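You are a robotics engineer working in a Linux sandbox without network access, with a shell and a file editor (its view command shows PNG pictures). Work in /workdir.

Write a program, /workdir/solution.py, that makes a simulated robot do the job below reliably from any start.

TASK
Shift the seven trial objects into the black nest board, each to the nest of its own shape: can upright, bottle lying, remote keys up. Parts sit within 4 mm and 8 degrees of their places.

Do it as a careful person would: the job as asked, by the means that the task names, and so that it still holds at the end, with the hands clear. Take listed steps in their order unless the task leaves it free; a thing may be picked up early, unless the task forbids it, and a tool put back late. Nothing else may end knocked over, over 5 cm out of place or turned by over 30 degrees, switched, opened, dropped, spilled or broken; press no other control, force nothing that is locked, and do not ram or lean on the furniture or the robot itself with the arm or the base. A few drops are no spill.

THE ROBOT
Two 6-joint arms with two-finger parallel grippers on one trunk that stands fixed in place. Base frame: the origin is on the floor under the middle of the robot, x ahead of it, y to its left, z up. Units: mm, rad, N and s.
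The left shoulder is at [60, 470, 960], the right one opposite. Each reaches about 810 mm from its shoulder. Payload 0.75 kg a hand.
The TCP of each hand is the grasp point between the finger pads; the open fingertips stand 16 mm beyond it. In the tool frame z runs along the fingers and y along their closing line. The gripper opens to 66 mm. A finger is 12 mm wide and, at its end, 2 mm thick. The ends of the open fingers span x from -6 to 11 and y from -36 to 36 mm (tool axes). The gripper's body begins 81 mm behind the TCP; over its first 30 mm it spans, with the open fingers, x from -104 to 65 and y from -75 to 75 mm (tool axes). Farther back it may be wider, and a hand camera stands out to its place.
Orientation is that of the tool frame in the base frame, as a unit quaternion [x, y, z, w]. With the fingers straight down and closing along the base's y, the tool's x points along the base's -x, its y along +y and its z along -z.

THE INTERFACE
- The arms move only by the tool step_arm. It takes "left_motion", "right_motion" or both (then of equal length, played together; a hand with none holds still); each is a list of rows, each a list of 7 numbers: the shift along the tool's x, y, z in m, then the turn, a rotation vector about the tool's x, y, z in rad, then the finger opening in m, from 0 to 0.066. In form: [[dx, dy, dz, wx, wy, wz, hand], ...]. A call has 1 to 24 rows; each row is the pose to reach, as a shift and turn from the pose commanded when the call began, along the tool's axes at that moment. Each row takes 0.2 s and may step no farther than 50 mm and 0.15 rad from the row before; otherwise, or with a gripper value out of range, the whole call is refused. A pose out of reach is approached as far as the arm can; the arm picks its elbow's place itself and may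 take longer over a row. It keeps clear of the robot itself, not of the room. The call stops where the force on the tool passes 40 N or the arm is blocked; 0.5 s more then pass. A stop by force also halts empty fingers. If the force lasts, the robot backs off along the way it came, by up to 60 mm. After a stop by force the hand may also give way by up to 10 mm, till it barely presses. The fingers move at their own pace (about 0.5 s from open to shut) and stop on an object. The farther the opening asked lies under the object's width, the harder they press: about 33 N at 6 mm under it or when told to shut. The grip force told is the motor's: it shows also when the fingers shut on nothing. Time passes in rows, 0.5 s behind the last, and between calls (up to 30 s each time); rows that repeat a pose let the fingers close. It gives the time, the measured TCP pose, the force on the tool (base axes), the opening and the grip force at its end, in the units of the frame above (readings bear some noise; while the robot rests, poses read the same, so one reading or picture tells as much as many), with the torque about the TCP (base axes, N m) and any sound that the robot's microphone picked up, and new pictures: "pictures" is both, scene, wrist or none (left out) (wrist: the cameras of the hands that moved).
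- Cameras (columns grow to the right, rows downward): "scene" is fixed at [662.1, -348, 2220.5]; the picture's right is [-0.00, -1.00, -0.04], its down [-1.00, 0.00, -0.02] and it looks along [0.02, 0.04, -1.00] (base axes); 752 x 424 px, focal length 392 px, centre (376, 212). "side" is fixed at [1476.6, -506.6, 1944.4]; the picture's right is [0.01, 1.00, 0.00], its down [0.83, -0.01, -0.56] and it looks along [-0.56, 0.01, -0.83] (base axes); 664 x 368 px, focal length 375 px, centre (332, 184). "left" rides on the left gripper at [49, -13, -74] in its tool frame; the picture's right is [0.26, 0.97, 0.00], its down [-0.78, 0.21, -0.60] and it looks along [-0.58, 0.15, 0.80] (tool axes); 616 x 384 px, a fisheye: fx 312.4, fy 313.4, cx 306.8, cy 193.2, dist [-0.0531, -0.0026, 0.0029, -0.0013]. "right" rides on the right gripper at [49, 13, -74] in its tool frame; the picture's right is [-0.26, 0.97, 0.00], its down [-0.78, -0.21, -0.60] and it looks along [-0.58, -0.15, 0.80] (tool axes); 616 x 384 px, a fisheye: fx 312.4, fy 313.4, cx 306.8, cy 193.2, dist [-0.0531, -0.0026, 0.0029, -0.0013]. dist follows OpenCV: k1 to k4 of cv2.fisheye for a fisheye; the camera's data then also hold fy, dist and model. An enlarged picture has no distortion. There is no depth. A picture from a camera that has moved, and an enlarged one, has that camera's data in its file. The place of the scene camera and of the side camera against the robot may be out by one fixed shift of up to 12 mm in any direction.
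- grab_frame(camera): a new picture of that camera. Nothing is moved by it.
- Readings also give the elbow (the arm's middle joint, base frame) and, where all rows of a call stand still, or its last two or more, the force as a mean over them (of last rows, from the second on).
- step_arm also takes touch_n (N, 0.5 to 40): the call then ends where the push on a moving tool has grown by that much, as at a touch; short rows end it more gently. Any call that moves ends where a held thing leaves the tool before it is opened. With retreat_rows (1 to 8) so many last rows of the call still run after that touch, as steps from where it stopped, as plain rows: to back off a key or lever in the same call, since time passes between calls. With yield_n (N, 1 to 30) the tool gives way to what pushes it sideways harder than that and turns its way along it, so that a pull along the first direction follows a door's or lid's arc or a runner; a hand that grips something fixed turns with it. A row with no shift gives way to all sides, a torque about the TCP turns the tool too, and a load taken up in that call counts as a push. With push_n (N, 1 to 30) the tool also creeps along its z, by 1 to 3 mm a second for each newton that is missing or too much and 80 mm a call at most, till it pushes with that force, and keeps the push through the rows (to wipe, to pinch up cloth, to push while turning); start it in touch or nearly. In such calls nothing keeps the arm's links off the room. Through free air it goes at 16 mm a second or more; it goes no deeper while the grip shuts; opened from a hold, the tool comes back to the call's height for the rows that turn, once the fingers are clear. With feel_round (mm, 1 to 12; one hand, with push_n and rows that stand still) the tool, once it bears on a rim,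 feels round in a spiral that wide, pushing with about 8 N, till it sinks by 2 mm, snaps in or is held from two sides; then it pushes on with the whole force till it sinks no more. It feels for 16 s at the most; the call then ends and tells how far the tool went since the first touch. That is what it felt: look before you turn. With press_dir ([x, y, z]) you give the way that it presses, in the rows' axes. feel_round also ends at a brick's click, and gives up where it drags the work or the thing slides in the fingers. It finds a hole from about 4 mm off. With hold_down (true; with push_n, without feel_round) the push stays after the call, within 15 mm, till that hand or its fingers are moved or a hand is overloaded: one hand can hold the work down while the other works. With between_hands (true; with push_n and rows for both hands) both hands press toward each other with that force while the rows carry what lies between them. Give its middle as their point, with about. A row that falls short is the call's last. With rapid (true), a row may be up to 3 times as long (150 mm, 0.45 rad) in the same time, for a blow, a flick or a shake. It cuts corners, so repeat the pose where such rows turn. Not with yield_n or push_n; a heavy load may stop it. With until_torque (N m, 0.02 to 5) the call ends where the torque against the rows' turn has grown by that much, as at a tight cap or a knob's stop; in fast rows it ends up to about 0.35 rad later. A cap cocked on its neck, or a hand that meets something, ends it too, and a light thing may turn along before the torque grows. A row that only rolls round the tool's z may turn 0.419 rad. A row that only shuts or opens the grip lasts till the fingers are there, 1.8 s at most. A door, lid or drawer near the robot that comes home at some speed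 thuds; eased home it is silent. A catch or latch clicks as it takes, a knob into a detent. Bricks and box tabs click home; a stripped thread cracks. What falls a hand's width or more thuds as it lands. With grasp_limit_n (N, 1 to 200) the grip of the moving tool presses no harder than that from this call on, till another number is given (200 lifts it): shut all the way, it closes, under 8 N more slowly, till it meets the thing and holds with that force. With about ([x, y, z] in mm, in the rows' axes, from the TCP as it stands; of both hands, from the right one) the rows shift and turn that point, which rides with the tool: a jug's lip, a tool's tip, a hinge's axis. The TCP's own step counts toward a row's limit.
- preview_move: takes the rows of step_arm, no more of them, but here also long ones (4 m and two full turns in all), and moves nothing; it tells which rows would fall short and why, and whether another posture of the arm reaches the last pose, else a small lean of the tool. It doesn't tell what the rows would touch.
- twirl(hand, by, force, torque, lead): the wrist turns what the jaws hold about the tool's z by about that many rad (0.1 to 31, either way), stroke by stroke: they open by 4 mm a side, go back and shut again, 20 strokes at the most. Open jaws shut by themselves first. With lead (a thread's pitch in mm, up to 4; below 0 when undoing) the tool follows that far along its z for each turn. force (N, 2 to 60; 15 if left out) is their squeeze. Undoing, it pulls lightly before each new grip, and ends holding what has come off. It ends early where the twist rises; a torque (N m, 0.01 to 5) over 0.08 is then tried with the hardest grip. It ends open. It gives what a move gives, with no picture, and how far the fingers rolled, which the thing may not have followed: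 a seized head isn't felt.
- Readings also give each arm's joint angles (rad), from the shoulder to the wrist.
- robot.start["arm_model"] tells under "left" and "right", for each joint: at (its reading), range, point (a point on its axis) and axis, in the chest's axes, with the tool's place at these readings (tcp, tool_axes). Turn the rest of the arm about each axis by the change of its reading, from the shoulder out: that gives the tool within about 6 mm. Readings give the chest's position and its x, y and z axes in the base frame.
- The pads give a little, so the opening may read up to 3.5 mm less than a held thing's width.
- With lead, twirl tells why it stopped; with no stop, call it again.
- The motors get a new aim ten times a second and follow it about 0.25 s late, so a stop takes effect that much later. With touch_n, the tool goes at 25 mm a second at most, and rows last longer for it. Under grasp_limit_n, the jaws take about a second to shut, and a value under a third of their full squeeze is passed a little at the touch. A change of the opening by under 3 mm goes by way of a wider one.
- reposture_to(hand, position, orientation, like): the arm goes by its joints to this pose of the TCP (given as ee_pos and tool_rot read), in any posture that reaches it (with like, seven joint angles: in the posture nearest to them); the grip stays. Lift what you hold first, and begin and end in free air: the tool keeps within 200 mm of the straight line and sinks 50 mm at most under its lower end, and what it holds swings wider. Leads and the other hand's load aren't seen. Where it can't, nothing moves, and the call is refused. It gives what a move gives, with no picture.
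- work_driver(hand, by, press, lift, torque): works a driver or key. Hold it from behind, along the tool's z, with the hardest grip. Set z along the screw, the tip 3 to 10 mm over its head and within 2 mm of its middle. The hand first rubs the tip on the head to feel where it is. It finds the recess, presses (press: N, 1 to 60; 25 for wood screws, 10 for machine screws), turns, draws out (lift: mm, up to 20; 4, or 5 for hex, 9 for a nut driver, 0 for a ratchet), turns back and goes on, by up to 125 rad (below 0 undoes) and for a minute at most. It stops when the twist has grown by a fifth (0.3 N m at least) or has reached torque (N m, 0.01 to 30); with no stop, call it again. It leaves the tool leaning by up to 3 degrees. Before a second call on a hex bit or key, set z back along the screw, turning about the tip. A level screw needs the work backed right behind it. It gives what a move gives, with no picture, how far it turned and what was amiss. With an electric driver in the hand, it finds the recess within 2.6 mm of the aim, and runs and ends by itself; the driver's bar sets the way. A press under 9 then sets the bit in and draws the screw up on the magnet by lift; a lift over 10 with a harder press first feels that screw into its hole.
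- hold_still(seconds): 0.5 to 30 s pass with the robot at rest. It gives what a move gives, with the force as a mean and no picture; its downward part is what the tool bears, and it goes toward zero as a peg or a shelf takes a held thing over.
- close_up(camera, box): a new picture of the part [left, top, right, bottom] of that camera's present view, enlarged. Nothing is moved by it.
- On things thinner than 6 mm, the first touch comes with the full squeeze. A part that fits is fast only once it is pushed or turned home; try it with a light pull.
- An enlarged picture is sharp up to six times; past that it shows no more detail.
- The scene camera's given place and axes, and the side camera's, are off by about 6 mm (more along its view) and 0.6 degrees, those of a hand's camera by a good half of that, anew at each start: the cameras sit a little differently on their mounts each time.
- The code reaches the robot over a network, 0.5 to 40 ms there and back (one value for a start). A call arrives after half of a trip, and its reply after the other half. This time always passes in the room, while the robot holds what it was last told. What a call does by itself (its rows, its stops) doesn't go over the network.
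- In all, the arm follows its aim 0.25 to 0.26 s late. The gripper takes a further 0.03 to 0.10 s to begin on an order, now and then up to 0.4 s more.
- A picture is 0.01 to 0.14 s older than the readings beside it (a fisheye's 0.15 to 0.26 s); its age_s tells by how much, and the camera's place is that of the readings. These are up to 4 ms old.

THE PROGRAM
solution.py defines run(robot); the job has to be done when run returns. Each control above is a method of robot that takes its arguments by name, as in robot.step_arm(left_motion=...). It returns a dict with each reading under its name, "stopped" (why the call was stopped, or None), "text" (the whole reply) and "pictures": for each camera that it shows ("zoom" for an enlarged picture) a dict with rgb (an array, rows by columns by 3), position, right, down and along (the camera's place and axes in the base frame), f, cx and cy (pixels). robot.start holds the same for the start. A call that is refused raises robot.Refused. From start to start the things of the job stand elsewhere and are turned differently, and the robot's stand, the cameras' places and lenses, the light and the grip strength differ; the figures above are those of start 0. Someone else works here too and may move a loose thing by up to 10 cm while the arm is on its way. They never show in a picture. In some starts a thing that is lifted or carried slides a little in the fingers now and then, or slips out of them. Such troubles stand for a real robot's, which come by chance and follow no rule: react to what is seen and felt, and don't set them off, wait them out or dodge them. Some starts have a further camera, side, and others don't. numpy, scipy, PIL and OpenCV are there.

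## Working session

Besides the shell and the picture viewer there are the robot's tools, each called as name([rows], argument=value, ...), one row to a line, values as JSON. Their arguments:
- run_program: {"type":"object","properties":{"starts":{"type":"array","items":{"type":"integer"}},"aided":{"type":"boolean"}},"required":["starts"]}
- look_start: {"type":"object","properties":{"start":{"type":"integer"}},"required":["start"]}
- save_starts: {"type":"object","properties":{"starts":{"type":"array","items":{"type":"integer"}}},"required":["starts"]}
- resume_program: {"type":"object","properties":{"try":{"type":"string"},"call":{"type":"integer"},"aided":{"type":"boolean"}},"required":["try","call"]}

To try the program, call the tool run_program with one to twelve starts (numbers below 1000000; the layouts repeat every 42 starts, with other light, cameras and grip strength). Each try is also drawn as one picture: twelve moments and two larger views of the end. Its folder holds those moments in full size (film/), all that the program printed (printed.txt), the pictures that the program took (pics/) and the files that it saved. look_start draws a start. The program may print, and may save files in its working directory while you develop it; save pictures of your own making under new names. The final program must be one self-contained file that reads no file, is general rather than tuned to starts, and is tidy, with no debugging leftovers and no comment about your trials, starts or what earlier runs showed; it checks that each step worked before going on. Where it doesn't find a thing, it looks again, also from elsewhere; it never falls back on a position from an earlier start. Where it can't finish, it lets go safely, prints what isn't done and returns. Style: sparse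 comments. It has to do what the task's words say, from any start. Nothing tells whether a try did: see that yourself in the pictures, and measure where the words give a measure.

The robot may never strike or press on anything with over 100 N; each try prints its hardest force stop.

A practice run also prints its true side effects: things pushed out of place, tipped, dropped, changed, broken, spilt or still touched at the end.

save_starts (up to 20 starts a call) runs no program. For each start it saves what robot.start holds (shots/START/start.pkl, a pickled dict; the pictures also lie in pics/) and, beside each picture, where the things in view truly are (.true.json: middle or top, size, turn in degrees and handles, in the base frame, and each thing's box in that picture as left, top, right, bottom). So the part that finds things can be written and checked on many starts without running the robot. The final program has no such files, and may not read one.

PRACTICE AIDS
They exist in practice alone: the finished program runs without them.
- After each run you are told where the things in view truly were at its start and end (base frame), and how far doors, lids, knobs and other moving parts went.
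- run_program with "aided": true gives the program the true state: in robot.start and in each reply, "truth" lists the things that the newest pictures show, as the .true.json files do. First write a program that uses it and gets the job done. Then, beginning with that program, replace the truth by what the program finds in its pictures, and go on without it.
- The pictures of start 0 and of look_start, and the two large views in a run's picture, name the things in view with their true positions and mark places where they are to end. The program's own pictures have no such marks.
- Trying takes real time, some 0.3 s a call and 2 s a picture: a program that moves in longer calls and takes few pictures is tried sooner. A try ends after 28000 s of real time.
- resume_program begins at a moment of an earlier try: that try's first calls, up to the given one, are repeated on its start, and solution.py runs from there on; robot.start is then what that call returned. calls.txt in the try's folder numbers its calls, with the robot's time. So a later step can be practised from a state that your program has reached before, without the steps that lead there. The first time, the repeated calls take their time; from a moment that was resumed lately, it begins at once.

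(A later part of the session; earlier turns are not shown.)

View /workdir/runs/012_start2/film.png

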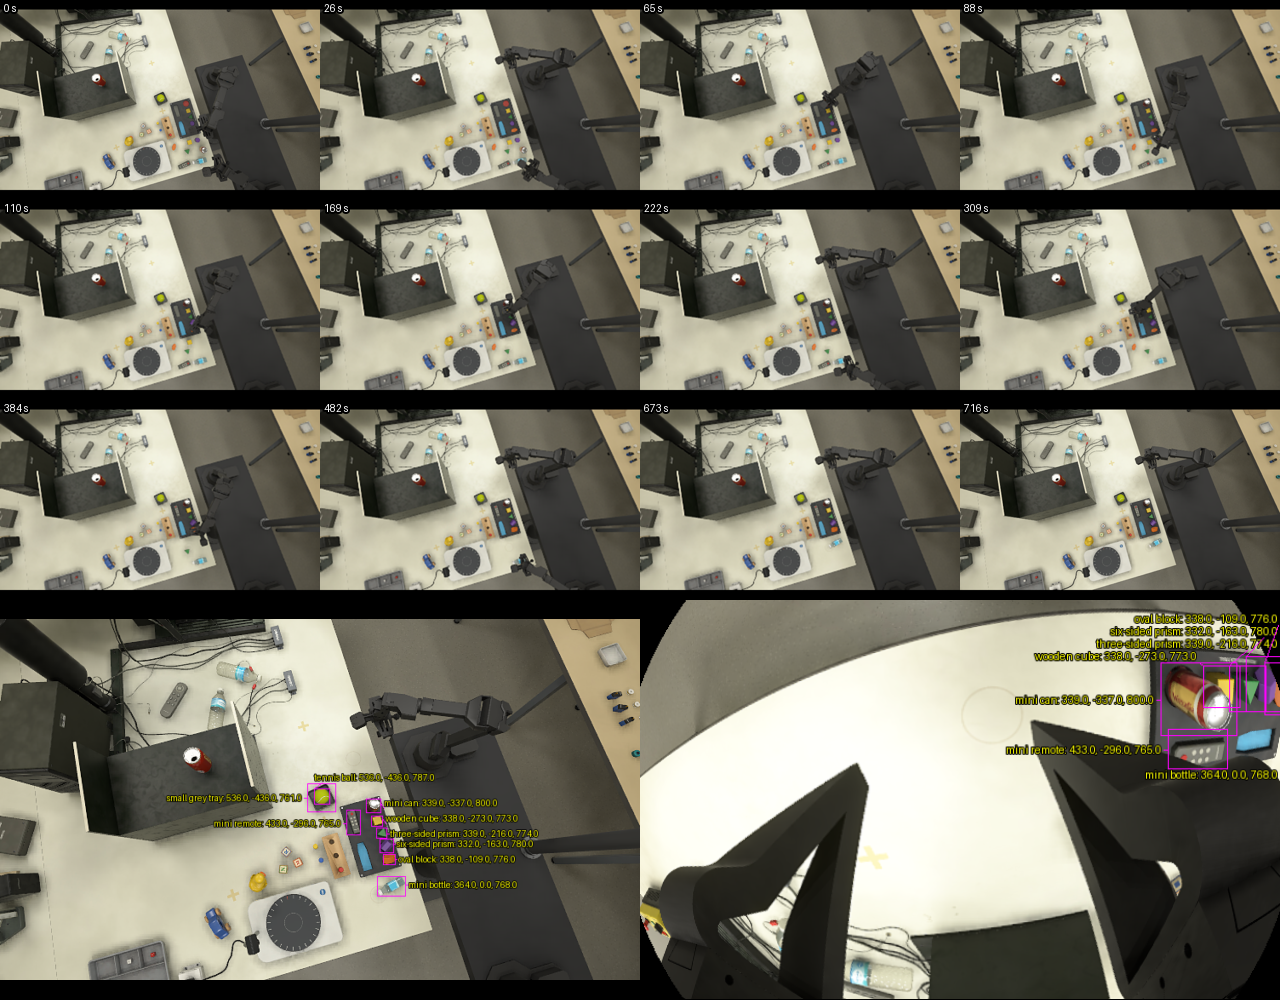

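```bash
cd /workdir; ls; wc -l src/*; cat build.py; cat devlog.py; cat src/a_geometry.py src/b_vision.py
```

```text
arm_err.py
arm_err2.py
arm_obs.pkl
ba2.py
ba_board.py
ba_finger.py
ba_obj.py
ba_obj2.py
ba_objs.pkl
ba_views.pkl
board_params.pkl
build.py
collect1.py
dev.py
devlog.py
kin.py
lag1.py
lag2.py
mont.py
mounts.pkl
pics
plan_all.txt
rect.py
runs
shots
show_obj.py
side_obj.py
solution.py
src
start0
survey.py
t1.py
t_find.py
t_plan.py
tune_obj.py
v
x_prec.py
  124 src/a_geometry.py
  187 src/b_vision.py
  178 src/c_shapes.py
  211 src/d_arm.py
  112 src/e_find.py
  172 src/f_plan.py
  339 src/g_job.py
 1323 total
import sys, glob, re
files=sorted(glob.glob('/workdir/src/[a-z]_*.py'))
extra=[a for a in sys.argv[1:] if a.endswith('.py')]
parts=[re.sub(r'^from [a-z]_\w+ import \*\n','',open(f).read(),flags=re.M).rstrip('\n') for f in files+extra]
s='\n\n\n'.join(parts)+'\n'
if 'clean' in sys.argv: s=re.sub(r'^ *note\(.*\n','',s,flags=re.M)
else: s+='\n\n'+open('/workdir/devlog.py').read()
open('/workdir/solution.py','w').write(s); compile(s,'solution.py','exec'); print(len(s.splitlines()),'lines')
import pickle, time, traceback
_LOG=[]; _NOTES=[]; _run=run
def note(*a):
    _NOTES.append('%3d '%(len(_LOG)-1)+' '.join(np.array2string(x,precision=1,suppress_small=True,max_line_width=200) if isinstance(x,np.ndarray) else '%.2f'%x if isinstance(x,float) else str(x) for x in a))
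def _pack(r):
    r=dict(r); r['pictures']={k:dict(p,rgb=cv2.imencode('.png',p['rgb'])[1]) for k,p in (r.get('pictures') or {}).items()}
    return r
class _Rec:
    def __init__(s,r): s._r=r; s.Refused=r.Refused; s.start=r.start; _LOG.append(('start',{},_pack(r.start)))
    def __getattr__(s,n):
        def f(**k):
            try: r=getattr(s._r,n)(**k)
            except s.Refused as e: _LOG.append((n,k,str(e))); raise
            _LOG.append((n,k,_pack(r))); return r
        return f
def run(robot):
    try: _run(_Rec(robot))
    except Exception: _NOTES.append(traceback.format_exc()); print('CRASH',_NOTES[-1][-400:])
    finally:
        _NOTES.append('cpu %.0f'%time.process_time())
        pickle.dump(_LOG,open('log.pkl','wb')); open('notes.txt','w').write('\n'.join(_NOTES)+'\n')
"""Moves the seven trial objects into their nests in the black board.

Units are mm and rad. Poses are 4x4 matrices in the base frame.
"""
import copy
import itertools

import cv2
import numpy as np
from scipy.spatial import ConvexHull
from scipy.spatial.transform import Rotation

# ---------------------------------------------------------------- geometry

X, Y, Z = np.eye(3)
DEG = np.pi / 180


def spin(vector):
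    return cv2.Rodrigues(np.array(vector, float))[0]


def turn_of(rot):
    return Rotation.from_matrix(rot).as_rotvec()


def rot_y(a):
    c, s = np.cos(a), np.sin(a)
    return np.array([[c, 0, s], [0, 1, 0], [-s, 0, c]])


def rot_z(a):
    c, s = np.cos(a), np.sin(a)
    return np.array([[c, -s, 0], [s, c, 0], [0, 0, 1]])


def frame(pos=(0, 0, 0), rot=np.eye(3)):
    pose = np.eye(4)
    pose[:3, :3], pose[:3, 3] = rot, pos
    return pose


def inverse(pose):
    return frame(-pose[:3, :3].T @ pose[:3, 3], pose[:3, :3].T)


def place(pose, points):
    return np.asarray(points, float) @ pose[:3, :3].T + pose[:3, 3]


def shifted(pose, shift):
    return frame(pose[:3, 3] + shift, pose[:3, :3])


def twisted(pose, twist):
    return frame(pose[:3, 3] + twist[:3], spin(twist[3:]) @ pose[:3, :3])


def twist_to(start, end):
    return np.r_[end[:3, 3] - start[:3, 3], turn_of(end[:3, :3] @ start[:3, :3].T)]


def norm(v):
    return np.linalg.norm(v, axis=-1)


def angle(a, b):
    return np.arccos(np.clip(a @ b / (norm(a) * norm(b)), -1, 1))


def spread(*sigmas):
    return np.diag(np.square(np.array(sigmas, float)))


def ring(n, rx, ry=None, phase=0.0):
    a = phase + np.arange(n) * 2 * np.pi / n
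    return np.c_[rx * np.cos(a), (ry or rx) * np.sin(a)]


def mirrored(half):
    """Counter-clockwise outline from its y > 0 half, listed from +x to -x."""
    half = np.array(half, float)
    return np.r_[half, half[::-1] * [1, -1]]


def at_height(outline, *heights):
    return np.vstack([np.c_[outline, np.full(len(outline), z)] for z in heights])


def outward(outline):
    side = np.roll(outline, -1, 0) - outline
    return side[:, ::-1] * [1, -1] / norm(side)[:, None]


def grown(outline, by):
    after = outward(outline)
    before = np.roll(after, 1, 0)
    return outline + by * (after + before) / (1 + (after * before).sum(1))[:, None]


def beyond(outline, points):
    """How far 2D points lie outside a convex counter-clockwise outline."""
    normals = outward(outline)
    return (points @ normals.T - (normals * outline).sum(1)).max(-1)


class Solid:
    """A convex body."""

    def __init__(self, corners):
        self.corners = np.array(corners, float)
        self.planes = np.unique(ConvexHull(self.corners).equations.round(4), axis=0)

    def gap(self, pose, points):
        local = (points - pose[:3, 3]) @ pose[:3, :3]
        return (local @ self.planes[:, :3].T + self.planes[:, 3]).max(-1)

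    def hides(self, pose, eye, points, margin):
        start = place(inverse(pose), eye)
        height = self.planes[:, :3] @ start + self.planes[:, 3] - margin
        rate = (points - eye) @ pose[:3, :3] @ self.planes[:, :3].T
        t = -height / np.where(abs(rate) < 1e-9, 1e-9, rate)
        enter = np.where(rate < 0, t, 0).max(1, initial=0)
        return enter < np.where(rate >= 0, t, 1).min(1, initial=1)
from a_geometry import *
# ---------------------------------------------------------------- pictures

RED, ORANGE, YELLOW, GREEN, CYAN, PURPLE, DARK, BRIGHT, ANY = range(9)
HUES = {RED: (2, 15), ORANGE: (22, 13), YELLOW: (46, 17), GREEN: (136, 45), CYAN: (200, 28), PURPLE: (261, 35)}


def tints(rgb):
    """For each pixel, how much it is of each colour, and how dark or bright."""
    hsv = cv2.cvtColor(rgb.reshape(1, -1, 3), cv2.COLOR_RGB2HSV)[0]
    vivid = np.clip((hsv[:, 1] * hsv[:, 2] / (hsv[:, 2] + 0.06) - 0.12) / 0.17, 0, 1)
    layers = [vivid * np.clip((width - abs((hsv[:, 0] - hue + 180) % 360 - 180)) / (0.4 * width), 0, 1)
              for hue, width in HUES.values()]
    light = np.log(rgb.reshape(-1, 3).mean(1) + 0.08)
    return np.stack(layers + [-light, light], -1).reshape(rgb.shape[:-1] + (8,))


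class View:
    """An undistorted picture, white-balanced on the table, with the camera's pose and what rides in front of it."""

    def __init__(self, picture, pose, screens=()):
        rgb = picture['rgb'].astype(np.float32) / 255
        some = rgb[::5, ::5].reshape(-1, 3)
        pale = some[(some.min(1) > 0.72 * some.max(1)) & (some.max(1) > 0.5) & (some.max(1) < 0.98)]
        if len(pale) > 200:
            rgb /= np.median(pale / pale.mean(1, keepdims=True), 0)
        self.rgb = cv2.GaussianBlur(rgb, (0, 0), 0.7)
        self.f, self.middle = picture['f'], np.array([picture['cx'], picture['cy']]) - 0.5
        self.size = np.array(rgb.shape[1::-1])
        self.pose = self.prior = pose
        self.screens = screens
        self._layers = None

    def moved(self, pose, screens):
        view = copy.copy(self)
        view.pose = view.prior = pose
        view.screens = screens
        return view

    @property
    def eye(self):
        return self.pose[:3, 3]

    @property
    def layers(self):
        if self._layers is None:
            self._layers = tints(self.rgb)
        return self._layers

    def project(self, points):
        local = (points - self.eye) @ self.pose[:3, :3]
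        return self.middle + self.f * local[..., :2] / np.maximum(local[..., 2:], 1.0)

    def ground(self, pixels, z):
        rays = np.c_[(pixels - self.middle) / self.f, np.ones(len(pixels))] @ self.pose[:3, :3].T
        return self.eye + rays * ((z - self.eye[2]) / np.minimum(rays[:, 2], -1e-3))[:, None]

    def shows(self, pixels, margin=3):
        return ((pixels > margin) & (pixels < self.size - 1 - margin)).all(-1)

    def read(self, pixels):
        grid = pixels.reshape(len(pixels), -1, 2).astype(np.float32)
        return cv2.remap(self.rgb, grid, None, cv2.INTER_LINEAR, borderMode=cv2.BORDER_REPLICATE)

    def tint(self, points, kind):
        flat = self.project(points)
        return tints(self.read(flat))[:, 0, kind] * self.shows(flat)

    def blobs(self, colour, z):
        """Middles and areas of the patches of a colour, taken to lie at height z."""
        mask = cv2.morphologyEx((self.layers[..., colour] > 0.5).astype(np.uint8), cv2.MORPH_OPEN, np.ones((2, 2)))
        _, _, stats, middles = cv2.connectedComponentsWithStats(mask)
        points = self.ground(middles[1:], z)
        depth = (points - self.eye) @ self.pose[:3, 2]
        return points, stats[1:, 4] * (depth / self.f) ** 2 * depth / (self.eye[2] - z)

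    def outline(self, corners, kind, step=6):
        """Points round the silhouette of a convex shape: place, outward normal in the picture, kind."""
        if ((corners - self.eye) @ self.pose[:3, 2]).min() < 8:
            return np.zeros((0, 6))
        flat = self.project(corners)
        order = cv2.convexHull(flat.astype(np.float32), returnPoints=False)[:, 0]
        side = np.roll(flat[order], -1, 0) - flat[order]
        length = norm(side) + 1e-9
        ends = np.cumsum(length)
        count = int(np.clip(ends[-1] / step, 10, 400))
        along = (np.arange(count) + 0.5) * ends[-1] / count
        k = np.searchsorted(ends, along)
        back = ((ends[k] - along) / length[k])[:, None]
        points = back * corners[order[k]] + (1 - back) * corners[np.roll(order, -1)[k]]
        return np.c_[points, side[k, ::-1] * [1, -1] / length[k, None], np.full(count, kind)]

    def within(self, corners, points, margin=0.0):
        hull = cv2.convexHull(self.project(corners).astype(np.float32))[:, 0].astype(float)
        return beyond(hull, self.project(points)) < -margin if len(hull) > 2 else np.zeros(len(points), bool)

    def edges(self, samples, reach):
        """For each outline point, the offset in pixels to the nearest fitting edge, and whether there is one."""
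        pitch = max(1.0, reach / 14)
        half = int(np.ceil(reach / pitch)) + 3
        t = np.arange(-half, half + 1) * pitch
        normal, kind = samples[:, 3:5], samples[:, 5].astype(int)
        line = self.project(samples[:, :3])[:, None] + t[:, None] * normal[:, None]
        aside = (normal[:, ::-1] * [1.5, -1.5])[:, None]
        rgb = (self.read(line) + self.read(line + aside) + self.read(line - aside)) / 3
        level = np.take_along_axis(tints(rgb), np.minimum(kind, BRIGHT)[:, None, None], 2)[..., 0]
        step = (level[:, 1:-5] + level[:, 2:-4] - level[:, 4:-2] - level[:, 5:-1]) / 2
        step = np.where((kind < DARK)[:, None], step / 0.3, step / 0.13)
        slope = norm(rgb[:, 2:] - rgb[:, :-2])
        contrast = (slope / (norm(rgb[:, 1:-1]) + 0.15))[:, 2:-2] / 0.07
        step = np.where((kind == ANY)[:, None], contrast, step) * self.shows(line[:, 3:-3])
        best = (np.sqrt(np.maximum(step, 0)) * np.exp(-0.7 * (t[3:-3] / reach) ** 2)).argmax(1)
        rows = np.arange(len(best))
        found = step[rows, best] > 1
        best = best + 1 + np.stack([slope[rows, best + k] for k in (1, 2, 3)]).argmax(0)
        a, b, c = (slope[rows, best + k] for k in (-1, 0, 1))
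        return t[best + 1] + pitch * np.clip((c - a) / np.maximum(4 * b - 2 * a - 2 * c, 1e-6), -0.5, 0.5), found


def camera_pose(picture):
    axes = np.column_stack([picture[k] for k in ('right', 'down', 'along')])
    return frame(picture['position'], spin(turn_of(axes)))


class Item:
    """A shape to be fitted to a picture: where it is expected, and how surely (None: fixed)."""

    def __init__(self, shape, pose, doubt=None):
        self.shape, self.prior, self.pose, self.doubt = shape, pose, pose, doubt
        self.seen, self.match, self.error = 0, 0.0, doubt


def visible(view, item, others):
    samples = item.shape.samples(view, item.pose)
    samples = samples[view.shows(view.project(samples[:, :3]))]
    screens = [(solid, view.pose @ pose) for solid, pose in view.screens]
    for solid, pose in screens + [(m.shape.solid, m.pose) for m in others if m is not item and m.shape.solid]:
        samples = samples[~solid.hides(pose, view.eye, samples[:, :3], 2.5)]
    return samples


def fit(view, items, reaches, doubt=None, others=()):
    """Moves the items, and the camera if it is in doubt, till their outlines lie on the picture's edges.

    Returns the covariance left in the camera's pose.
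    """
    camera = Item(None, view.prior, doubt)
    camera.pose = view.pose
    free = [m for m in [camera] + items if m.doubt is not None]
    slot = {id(m): slice(6 * k, 6 * k + 6) for k, m in enumerate(free)}
    prior = np.zeros((6 * len(free),) * 2)
    for m in free:
        prior[slot[id(m)], slot[id(m)]] = np.linalg.inv(m.doubt)
    for reach in reaches:
        rows, offsets, counts = [np.zeros((0, len(prior)))], [np.zeros(0)], []
        for item in items:
            samples = visible(view, item, [*items, *others])
            item.seen = len(samples)
            if item.seen:
                offset, found = view.edges(samples, reach)
                points, normal = samples[found, :3], samples[found, 3:5]
                local = (points - view.eye) @ view.pose[:3, :3]
                pull = np.c_[normal, -(normal * local[:, :2]).sum(1) / local[:, 2]] * view.f / local[:, 2:]
                pull = pull @ view.pose[:3, :3].T
                jac = np.zeros((len(points), len(prior)))
                for m, sign in ((camera, -1), (item, 1)):
                    if m.doubt is not None:
                        jac[:, slot[id(m)]] = sign * np.c_[pull, np.cross(points - m.pose[:3, 3], pull)]
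                rows.append(jac)
                offsets.append(offset[found])
            counts.append(len(offsets[-1]) if item.seen else 0)
        jac, offset = np.vstack(rows), np.concatenate(offsets)
        drift = np.concatenate([twist_to(m.pose, m.prior) for m in free] + [[]])
        change, noise = np.zeros(len(prior)), max(1.5, reach / 5)
        for scale in (reach, reach / 2, reach / 4, reach / 5):
            weight = 1 / (1 + ((offset - jac @ change) / max(scale, 1.2)) ** 2) ** 2 / noise ** 2
            info = prior + jac.T @ (jac * weight[:, None])
            change = np.linalg.solve(info, prior @ drift + jac.T @ (weight * offset))
        for m in free:
            m.pose = twisted(m.pose, change[slot[id(m)]])
        view.pose = camera.pose
    error = np.linalg.inv(info)
    for m in free:
        m.error = error[slot[id(m)], slot[id(m)]]
    for item, left in zip(items, np.split(offset - jac @ change, np.cumsum(counts))):
        item.match = (abs(left) < 0.6 * reaches[-1]).sum() / max(item.seen, 1)
    return camera.error
```

```bash
cd /workdir; cat src/c_shapes.py src/d_arm.py
```

```text
from b_vision import *
# ---------------------------------------------------------------- shapes

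TABLE = 750.0
BOARD_TOP, NEST_FLOOR = 16.0, 6.0


def line_points(loop, outs, normals, others, kind, step=2.5):
    """Points along a closed 3D loop: place, tangent, outward way, the two faces' normals, kind."""
    rows = []
    for a, b, out, n, m in zip(loop, np.roll(loop, -1, 0), *np.broadcast_arrays(outs, normals, others, loop)[:3]):
        count = max(1, round(norm(b - a) / step))
        rows += [np.r_[a + (b - a) * (k + 0.5) / count, (b - a) / norm(b - a), out, n, m, kind] for k in range(count)]
    return np.array(rows)


def disc(x, y, z, radius, kind):
    outline = ring(12, radius)
    return line_points(at_height(outline + [x, y], z), at_height(outward(outline), 0), Z, Z, kind)


def hoop(radius, z, out, slope, kind):
    """A circle round the z axis on a face whose normal rises by slope; its edge faces up or down the face."""
    outline = ring(40, radius)
    radial = at_height(outward(outline), 0)
    normal = np.cos(slope) * radial + np.sin(slope) * Z
    return line_points(at_height(outline, z), out * (np.cos(slope) * Z - np.sin(slope) * radial), normal, normal, kind)


def section(x, half, corner):
    """A rounded square across the x axis."""
    arcs = ring(24, corner, phase=np.pi / 24)
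    return np.c_[np.full(24, x), arcs + np.sign(arcs) * (half - corner)]


def bevelled(outline, low, high, bevel):
    return np.r_[at_height(outline, low + bevel, high - bevel), at_height(grown(outline, -bevel), low, high)]


def turns_about(axis, count):
    return [spin(axis * 2 * np.pi * k / count) for k in range(count)]


class Shape:
    """A trial object.

    parts: convex bodies seen by their silhouettes; lines: edges on its faces; mark: colour, middle and
    largest area of its coloured patch; turns: rotations that leave it the same; rests: other ways it can
    lie; holds: closing axis, middle and cost of each way to grip it; depths: how far down the fingertips go.
    """

    def __init__(self, name, parts, lines, mark, turns, rests, holds, depths=(22, 14)):
        self.name, self.parts, self.lines = name, parts, np.vstack(lines)
        self.colour, self.spot, self.area = mark
        self.turns = np.array([frame(rot=turn) for turn in turns])
        self.rests, self.holds, self.depths = rests, holds, depths
        self.solid = Solid(np.vstack([corners for corners, _ in parts]))
        self.corners = self.solid.corners

    def resting(self, point, rot):
        return frame(point - Z * (self.corners @ rot[2]).min(), rot)

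    def width(self, axis, middle):
        tapers = self.name == 'remote' and abs(axis[1]) > 0.9
        return 32.3 + 0.085 * middle[0] if tapers else np.ptp(self.corners @ axis)

    def samples(self, view, pose):
        parts = [(place(pose, corners), kind) for corners, kind in self.parts]
        found = []
        for corners, kind in parts:
            rim = view.outline(corners, kind)
            for other, _ in parts:
                if other is not corners and len(rim):
                    rim = rim[~view.within(other, rim[:, :3], -1)]
            found.append(rim)
        points = place(pose, self.lines[:, :3])
        tangent, out, first, second = (self.lines[:, k:k + 3] @ pose[:3, :3].T for k in (3, 6, 9, 12))
        sight = (view.eye - points) / norm(view.eye - points)[:, None]
        facing = np.minimum((first * sight).sum(1), (second * sight).sum(1)) > 0.15
        flat = view.project(points)
        normal = (view.project(points + tangent) - flat)[:, ::-1] * [1, -1]
        facing &= norm(normal) > 0.2
        normal *= (np.sign((normal * (view.project(points + out) - flat)).sum(1)) / (norm(normal) + 1e-9))[:, None]
        return np.vstack(found + [np.c_[points, normal, self.lines[:, 15]][facing]])


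def across(degrees, middle=(0, 0, 0), cost=0.0):
    return [(rot_z(a * DEG) @ X, rot_z(a * DEG) @ middle, cost) for a in degrees]


def block(name, colour, outline, height, turns, holds):
    sides = at_height(outward(outline), 0)
    lines = [line_points(at_height(grown(outline, -0.35), z * (height - 0.7) / 2), sides, sides, z * Z, ANY)
             for z in (1, -1)]
    if len(outline) < 8:
        for corner, a, b in zip(outline, sides, np.roll(sides, 1, 0)):
            lines.append(line_points(at_height(corner[None], 2 - height / 2, height / 2 - 2), a - b, a, b, ANY, 5.0))
    widest = sides[np.argmin((sides[:, :2] * outline).sum(1))]
    turns = [turn @ flip for turn in turns for flip in turns_about(X, 2)]
    return Shape(name, [(bevelled(outline, -height / 2, height / 2, 0.7), colour)], lines, (colour, 0 * Z, 3000),
                 turns, [spin(np.cross(widest, -Z) * np.pi / 2)], holds + [(Z, 0 * Z, 0.5)])


def can():
    profile = [(23, -44), (24.7, -36.5), (24.7, 29.3), (21.7, 38.1), (20.8, 42.4)]
    body = np.vstack([at_height(ring(32, radius), z) for radius, z in profile])
    lines = [hoop(19.9, 43.9, -1, np.pi / 2, DARK), hoop(21.7, 38.1, 1, 0.4, RED), hoop(24.7, 30, -1, 0.2, RED),
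             hoop(24.7, 23.8, 1, 0, ANY), hoop(24.7, -28.3, -1, 0, RED)]
    return Shape('can', [(body, ANY)], lines, (RED, 15 * X, 6000), turns_about(Z, 24), [rot_y(np.pi / 2)],
                 across(range(0, 180, 15)), (38,))


def bottle():
    waist = section(0, 17.7, 6.2)
    body = np.vstack([section(-57.5, 15.3, 5.3), waist - 55.5 * X, waist + 16.4 * X, section(43, 7.9, 7.9)])
    cap = np.vstack([section(x, 11.4, 11.4) for x in (44.7, 57.3)])
    sides = np.c_[np.zeros(24), outward(waist[:, 1:])]
    label = [line_points(waist + x * X, np.sign(x) * X, sides, sides, ANY) for x in (-29, 8.2)]
    holds = [(axis, x * X, cost) for axis in (Y, Z) for x, cost in ((-8, 0), (6, 0.5), (-24, 0.5))]
    return Shape('bottle', [(body, ANY), (cap, ANY)], label, (CYAN, -10 * X, 5000), turns_about(X, 4), [], holds)


def remote():
    keys = [disc(x, y, 10, 4, BRIGHT) for x in (15.5, 1.5, -12.5) for y in (-7, 7)] + [disc(33.8, 0, 10, 6, RED)]
    holds = [(Y, x * X, cost) for x, cost in ((2, 0), (18, 0.5), (-14, 0.5))]
    return Shape('remote', [(bevelled(REMOTE, -9.5, 8.3, 1.2), ANY)], keys, (RED, np.array([33.8, 0, 10]), 250),
                 [np.eye(3)], [], holds, (22,))


SQUARE, TRIANGLE, HEXAGON, OVAL = ring(4, 24.04, phase=np.pi / 4), ring(3, 23.55), ring(6, 20), ring(16, 27, 14)
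BOTTLE, REMOTE = mirrored([(57.5, 12), (25.5, 18), (-57.5, 18)]), mirrored([(50, 12), (44, 18), (-50, 14)])
CUBE_TURNS = [turn @ roll for turn in turns_about(Z, 4) for roll in turns_about(np.ones(3) / 3 ** 0.5, 3)]
SHAPES = [
    can(), bottle(), remote(),
    block('cube', YELLOW, SQUARE, 34, CUBE_TURNS, across((0, 90))),
    block('three-sided prism', GREEN, TRIANGLE, 36, turns_about(Z, 3), across((0, 120, 240), 5.9 * X)),
    block('six-sided prism', PURPLE, HEXAGON, 42, turns_about(Z, 6), across((30, 90, 150)) + across((0, 60, 120), cost=2)),
    block('oval block', ORANGE, OVAL, 30, turns_about(Z, 2), across((90,)) + across((0,), cost=3))]


class Board:
    """The nest board; its origin is on the table under its middle, its long side along y."""

    nests = {
        'can': (ring(32, 25), frame([-44, -116, NEST_FLOOR]), RED),
        'cube': (SQUARE, frame([-44, -52, NEST_FLOOR]), YELLOW),
        'three-sided prism': (TRIANGLE, frame([-49.9, 4, NEST_FLOOR]), GREEN),
        'six-sided prism': (HEXAGON, frame([-44, 60, NEST_FLOOR]), PURPLE),
        'oval block': (OVAL, frame([-44, 118, NEST_FLOOR]), ORANGE),
        'bottle': (BOTTLE, frame([50, 75, NEST_FLOOR], rot_z(-np.pi / 2)), CYAN),
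        'remote': (REMOTE, frame([50, -75, NEST_FLOOR], rot_z(-np.pi / 2)), BRIGHT),
    }
    corners = at_height(np.vstack([ring(16, 5) + [x, y] for x in (-85, 85) for y in (-150, 150)]), 0, BOARD_TOP)
    solid = Solid(corners)

    def __init__(self, only=None):
        nests = [self.nests[name] for name in only or self.nests]
        self.loops = [([place(pose, at_height(grown(outline, by), z)) for by, z in ((1, 0), (1, 7.8), (2.7, 9.9))], colour)
                      for outline, pose, colour in nests]
        screws = [(at_height(ring(12, 3.3) + [x, y], 16.4), BRIGHT) for x in (-82, 82) for y in (-147, 147)]
        self.plain = [] if only else screws + [(self.corners, DARK)]

    def samples(self, view, pose):
        found = [view.outline(place(pose, corners), kind) for corners, kind in self.plain]
        for loops, colour in self.loops:
            loops = [place(pose, loop) for loop in loops]
            for loop in loops:
                rim = view.outline(loop, colour)
                if len(rim):
                    others = [view.within(other, rim[:, :3]) for other in loops if other is not loop]
                    found.append(rim[others[0] & others[1]])
            if len(rim):
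                rim = rim[~view.within(loops[1], rim[:, :3], -3.5)]
                found.append(np.c_[rim[:, :5], np.full(len(rim), DARK)])
        return np.vstack(found)


BOARD = Board()
from c_shapes import *
# ---------------------------------------------------------------- arms

UPPER, BEND, FORE, HAND, STRETCH = 305.85, 0.196, 300.0, 199.8, 598.0
MOUNTS = {'left': frame([48.6, -13, -74.5], spin([-0.5435, -0.4187, 1.2644])),
          'right': frame([48.5, 12.8, -74.5], spin([-0.448, -0.5827, 1.7594]))}
WRIST_BOX = [100, 0, 516, 260]
OPEN = 66.0
# Each joint rests within a dead band round its command: the band's middle and half width.
SAG = np.array([0, 23, 4, 0, 1, 0]) / 1000
SLACK = np.array([3.2, 20, 5, 2.7, 4.5, 4]) / 1000
STILL = np.array([1, 2.5, 2.5, 2, 2, 2.5]) / 1000
# Cuts through a finger: z, then its span in x and, from the gripping face outward, in y.
FINGER = np.array([(16, -0.8, 9.2, -0.1, 1.7), (-24, -14.7, 17.2, 3.7, 19.2), (-45, -27, 27, 4, 27), (-70, -29, 29, 4, 27)])


def finger_corners(opening, side, cuts=FINGER):
    return np.array([(x, side * (opening / 2 + y), cut[0]) for cut in cuts for x in cut[1:3] for y in cut[3:]])


class Fingertips:
    solid = None

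    def __init__(self, opening):
        self.opening = opening

    def samples(self, view, pose):
        rims = np.vstack([view.outline(finger_corners(self.opening, side, FINGER[:2]), DARK, 4) for side in (1, -1)])
        return rims[rims[:, 2] > -14]


class Stopped(Exception):
    """A motion ended early."""


class Arm:
    """An arm, moved in true poses: it learns how they differ from its readings and leads its joints' friction."""

    def __init__(self, robot, name):
        self.robot, self.name = robot, name
        self.side = 1 if name == 'left' else -1
        self.shoulder = np.array([60, 470 * self.side, 960.0])
        self.mount = MOUNTS[name]
        # Offsets of the six joints, of the shoulder's place, and of the tool on the wrist.
        self.error = np.zeros(15)
        self.doubt = spread(0.02, 0.012, 0.015, 0.05, 0.05, 0.06, 15, 15, 3, 1.5, 1.5, 1.5, 0.003, 0.003, 0.003)
        self.read(robot.start)
        self.aim, self.sag, self.way = self.q, SAG, np.zeros(6)
        self.opening, self.seen_at = OPEN, self.tool
        self.synced = self.calibrated = self.parked = False

    def read(self, reply):
        self.q = np.delete(reply[self.name + '_joint angles'], 2)
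        self.width = reply[self.name + '_width']

    def forward(self, q):
        base = rot_z(-self.side * q[0])
        fore = base @ rot_y(q[1] + q[2])
        wrist = self.shoulder + UPPER * (base @ rot_y(q[1] + BEND))[:, 2] + FORE * fore[:, 2]
        rot = fore @ rot_z(-self.side * q[3]) @ rot_y(q[4]) @ rot_z(-self.side * q[5])
        return frame(wrist + HAND * rot[:, 2], rot)

    def backward(self, poses):
        """Joint angles for one pose or many, drawn in where out of reach, and the wrist's distance."""
        x, y, z = np.moveaxis(poses[..., :3, 3] - HAND * poses[..., :3, 2] - self.shoulder, -1, 0)
        yaw, far = np.arctan2(y, x), np.sqrt(x * x + y * y + z * z)
        d = np.clip(far, 100, STRETCH)
        slope = np.arccos(np.clip(z / d, -1, 1))
        upper = slope - np.arccos((UPPER ** 2 + d * d - FORE ** 2) / (2 * UPPER * d)) - BEND
        pitch = slope + np.arccos((FORE ** 2 + d * d - UPPER ** 2) / (2 * FORE * d))
        along = np.stack([np.cos(yaw) * np.sin(pitch), np.sin(yaw) * np.sin(pitch), np.cos(pitch)], -1)
        aside = np.stack([-np.sin(yaw), np.cos(yaw), 0 * yaw], -1)
        m = np.stack([np.cross(aside, along), aside, along], -2) @ poses[..., :3, :3]
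        roll, twist = np.arctan2(m[..., 1, 2], m[..., 0, 2]), np.arctan2(m[..., 2, 1], -m[..., 2, 0])
        bend = np.arccos(np.clip(m[..., 2, 2], -1, 1))
        return np.stack([-self.side * yaw, upper, pitch - upper, -self.side * roll, bend, -self.side * twist], -1), far

    def tool_at(self, q, error=None):
        error = self.error if error is None else error
        return shifted(self.forward(q + error[:6]), error[6:9]) @ frame(error[9:12], spin(error[12:]))

    def joints_for(self, poses):
        poses = frame(-self.error[6:9]) @ poses @ inverse(frame(self.error[9:12], spin(self.error[12:])))
        q, far = self.backward(poses)
        return q - self.error[:6], far

    @property
    def tool(self):
        return self.tool_at(self.q)

    # -- seeing

    def snap(self):
        """A picture whose pose is given in the tool's frame."""
        picture = self.robot.close_up(camera=self.name, box=WRIST_BOX)['pictures']['zoom']
        fingers = [(Solid(finger_corners(self.width, side)), inverse(self.mount)) for side in (1, -1)]
        return View(picture, self.mount, fingers)

    def placed(self, view, screens=()):
        """The same picture with its pose in the base frame."""
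        fingers = [(Solid(finger_corners(self.width, side)), inverse(self.mount)) for side in (1, -1)]
        return view.moved(self.tool @ self.mount, fingers + list(screens))

    def find_mount(self, view):
        """Places the camera on the hand by the open fingertips in its picture."""
        view = view.moved(MOUNTS[self.name], ())
        tips = Item(Fingertips(self.width), frame())
        fit(view, [tips], (36, 28, 20, 14, 9, 6, 4, 3), spread(3.5, 2.5, 3.5, 0.005, 0.005, 0.005))
        if tips.match > 0.6:
            self.mount = view.pose
        note('mount', self.name, tips.seen, tips.match, twist_to(MOUNTS[self.name], view.pose) * [1, 1, 1, 1 / DEG, 1 / DEG, 1 / DEG])
        return tips.match > 0.6

    def slopes(self):
        here = self.tool @ self.mount
        return np.column_stack([twist_to(here, self.tool_at(self.q, self.error + step) @ self.mount)
                                for step in np.eye(15) * 1e-4]) / 1e-4

    def camera_doubt(self):
        moved = twist_to(self.seen_at, self.tool)
        drift = 1 + min(norm(moved[:3]) + 100 * norm(moved[3:]), 300) / 75
        self.doubt[6:, 6:] += spread(0.3, 0.3, 0.3, 0, 0, 0, 0.0008, 0.0008, 0.0008) * drift ** 2
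        self.seen_at = self.tool
        slopes = self.slopes()
        return slopes @ self.doubt @ slopes.T

    def learn(self, camera, left):
        """Takes in where a picture shows the camera to be, and the covariance left in that."""
        prior = self.error
        for _ in range(3):
            slopes = self.slopes()
            expected = slopes @ self.doubt @ slopes.T
            gain = self.doubt @ slopes.T @ np.linalg.inv(expected)
            self.error = prior + gain @ (twist_to(self.tool @ self.mount, camera) + slopes @ (self.error - prior))
        self.doubt = self.doubt - gain @ (expected - left) @ gain.T
        self.seen_at = self.tool

    # -- moving

    def play(self, aims):
        steps = []
        for a, b in zip([self.aim] + aims, aims):
            move = twist_to(self.forward(a), self.forward(b))
            count = int(max(norm(move[:3]) / 42, norm(move[3:]) / 0.13)) + 1
            steps += list(np.linspace(a, b, count + 1)[1:])
        for first in range(0, len(steps), 24):
            back = inverse(self.forward(self.aim))
            rows = [back @ self.forward(q) for q in steps[first:first + 24]]
            rows = [np.r_[row[:3, 3] / 1000, turn_of(row[:3, :3]), self.opening / 1000].tolist() for row in rows]
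            reply = self.robot.step_arm(**{self.name + '_motion': rows})
            self.read(reply)
            self.aim = steps[first + len(rows) - 1]
            if reply['stopped']:
                self.aim, self.way, self.synced = self.q, np.zeros(6), False
                raise Stopped(reply['stopped'])

    def follow(self, path):
        """Goes through joint angles, first taking up the slack of each joint that turns back."""
        self.parked = False
        aims, at, aim = [], self.q, self.aim
        if abs(path[-1] - at).max() > 0.4:
            self.sag = SAG
        for q in path:
            moving = abs(q - at) > STILL
            way = np.where(moving, np.sign(q - at), self.way)
            lead = way * SLACK - self.sag
            if (way != self.way).any():
                aims.append(np.where(way != self.way, at + lead - 0.15 * way * SLACK, aim))
            at, self.way = np.where(moving, q, at), way
            aim = np.where(moving, at + lead, aim)
            aims.append(aim)
        self.play(aims + [aim] * 2)
        self.sag = self.sag + np.clip(0.45 * moving * (self.q - at), -2 * SLACK, 2 * SLACK)

    def move(self, pose, step=20.0):
        """Goes straight to a pose near by."""
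        start = self.tool
        twist = twist_to(start, pose)
        count = int(max(norm(twist[:3]) / step, norm(twist[3:]) / 0.1)) + 1
        self.follow([self.joints_for(twisted(start, twist * k / count))[0] for k in range(1, count + 1)])

    def sweep(self, q):
        """Goes to far joint angles, all joints moving evenly."""
        far = norm(self.forward(q)[:3, 3] - self.forward(self.q)[:3, 3])
        self.follow(list(np.linspace(self.q, q, int(max(far / 25, abs(q - self.q).max() / 0.1)) + 2)[1:]))

    def rise(self, height):
        self.move(shifted(self.tool, height * Z))

    def set_opening(self, opening):
        self.opening = min(opening, OPEN)
        self.play([self.aim] * 3)

    def posture(self, q):
        """Goes by the joints through free air, after which the commanded pose is known exactly."""
        pose = self.forward(q)
        reply = self.robot.reposture_to(hand=self.name, position=pose[:3, 3].tolist(), like=np.insert(q, 2, 0).tolist(),
                                        orientation=Rotation.from_matrix(pose[:3, :3]).as_quat().tolist())
        self.read(reply)
        self.aim, self.sag, self.way = q, SAG, np.zeros(6)
        self.synced = not reply['stopped']
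        if reply['stopped']:
            self.aim = self.q
            raise Stopped(reply['stopped'])

    def park(self):
        if not self.parked:
            if self.tool[2, 3] < 940:
                self.rise(950 - self.tool[2, 3])
            self.posture(self.backward(frame([270, 590 * self.side, 1010], rot_y(np.pi)))[0])
            self.parked = True
```

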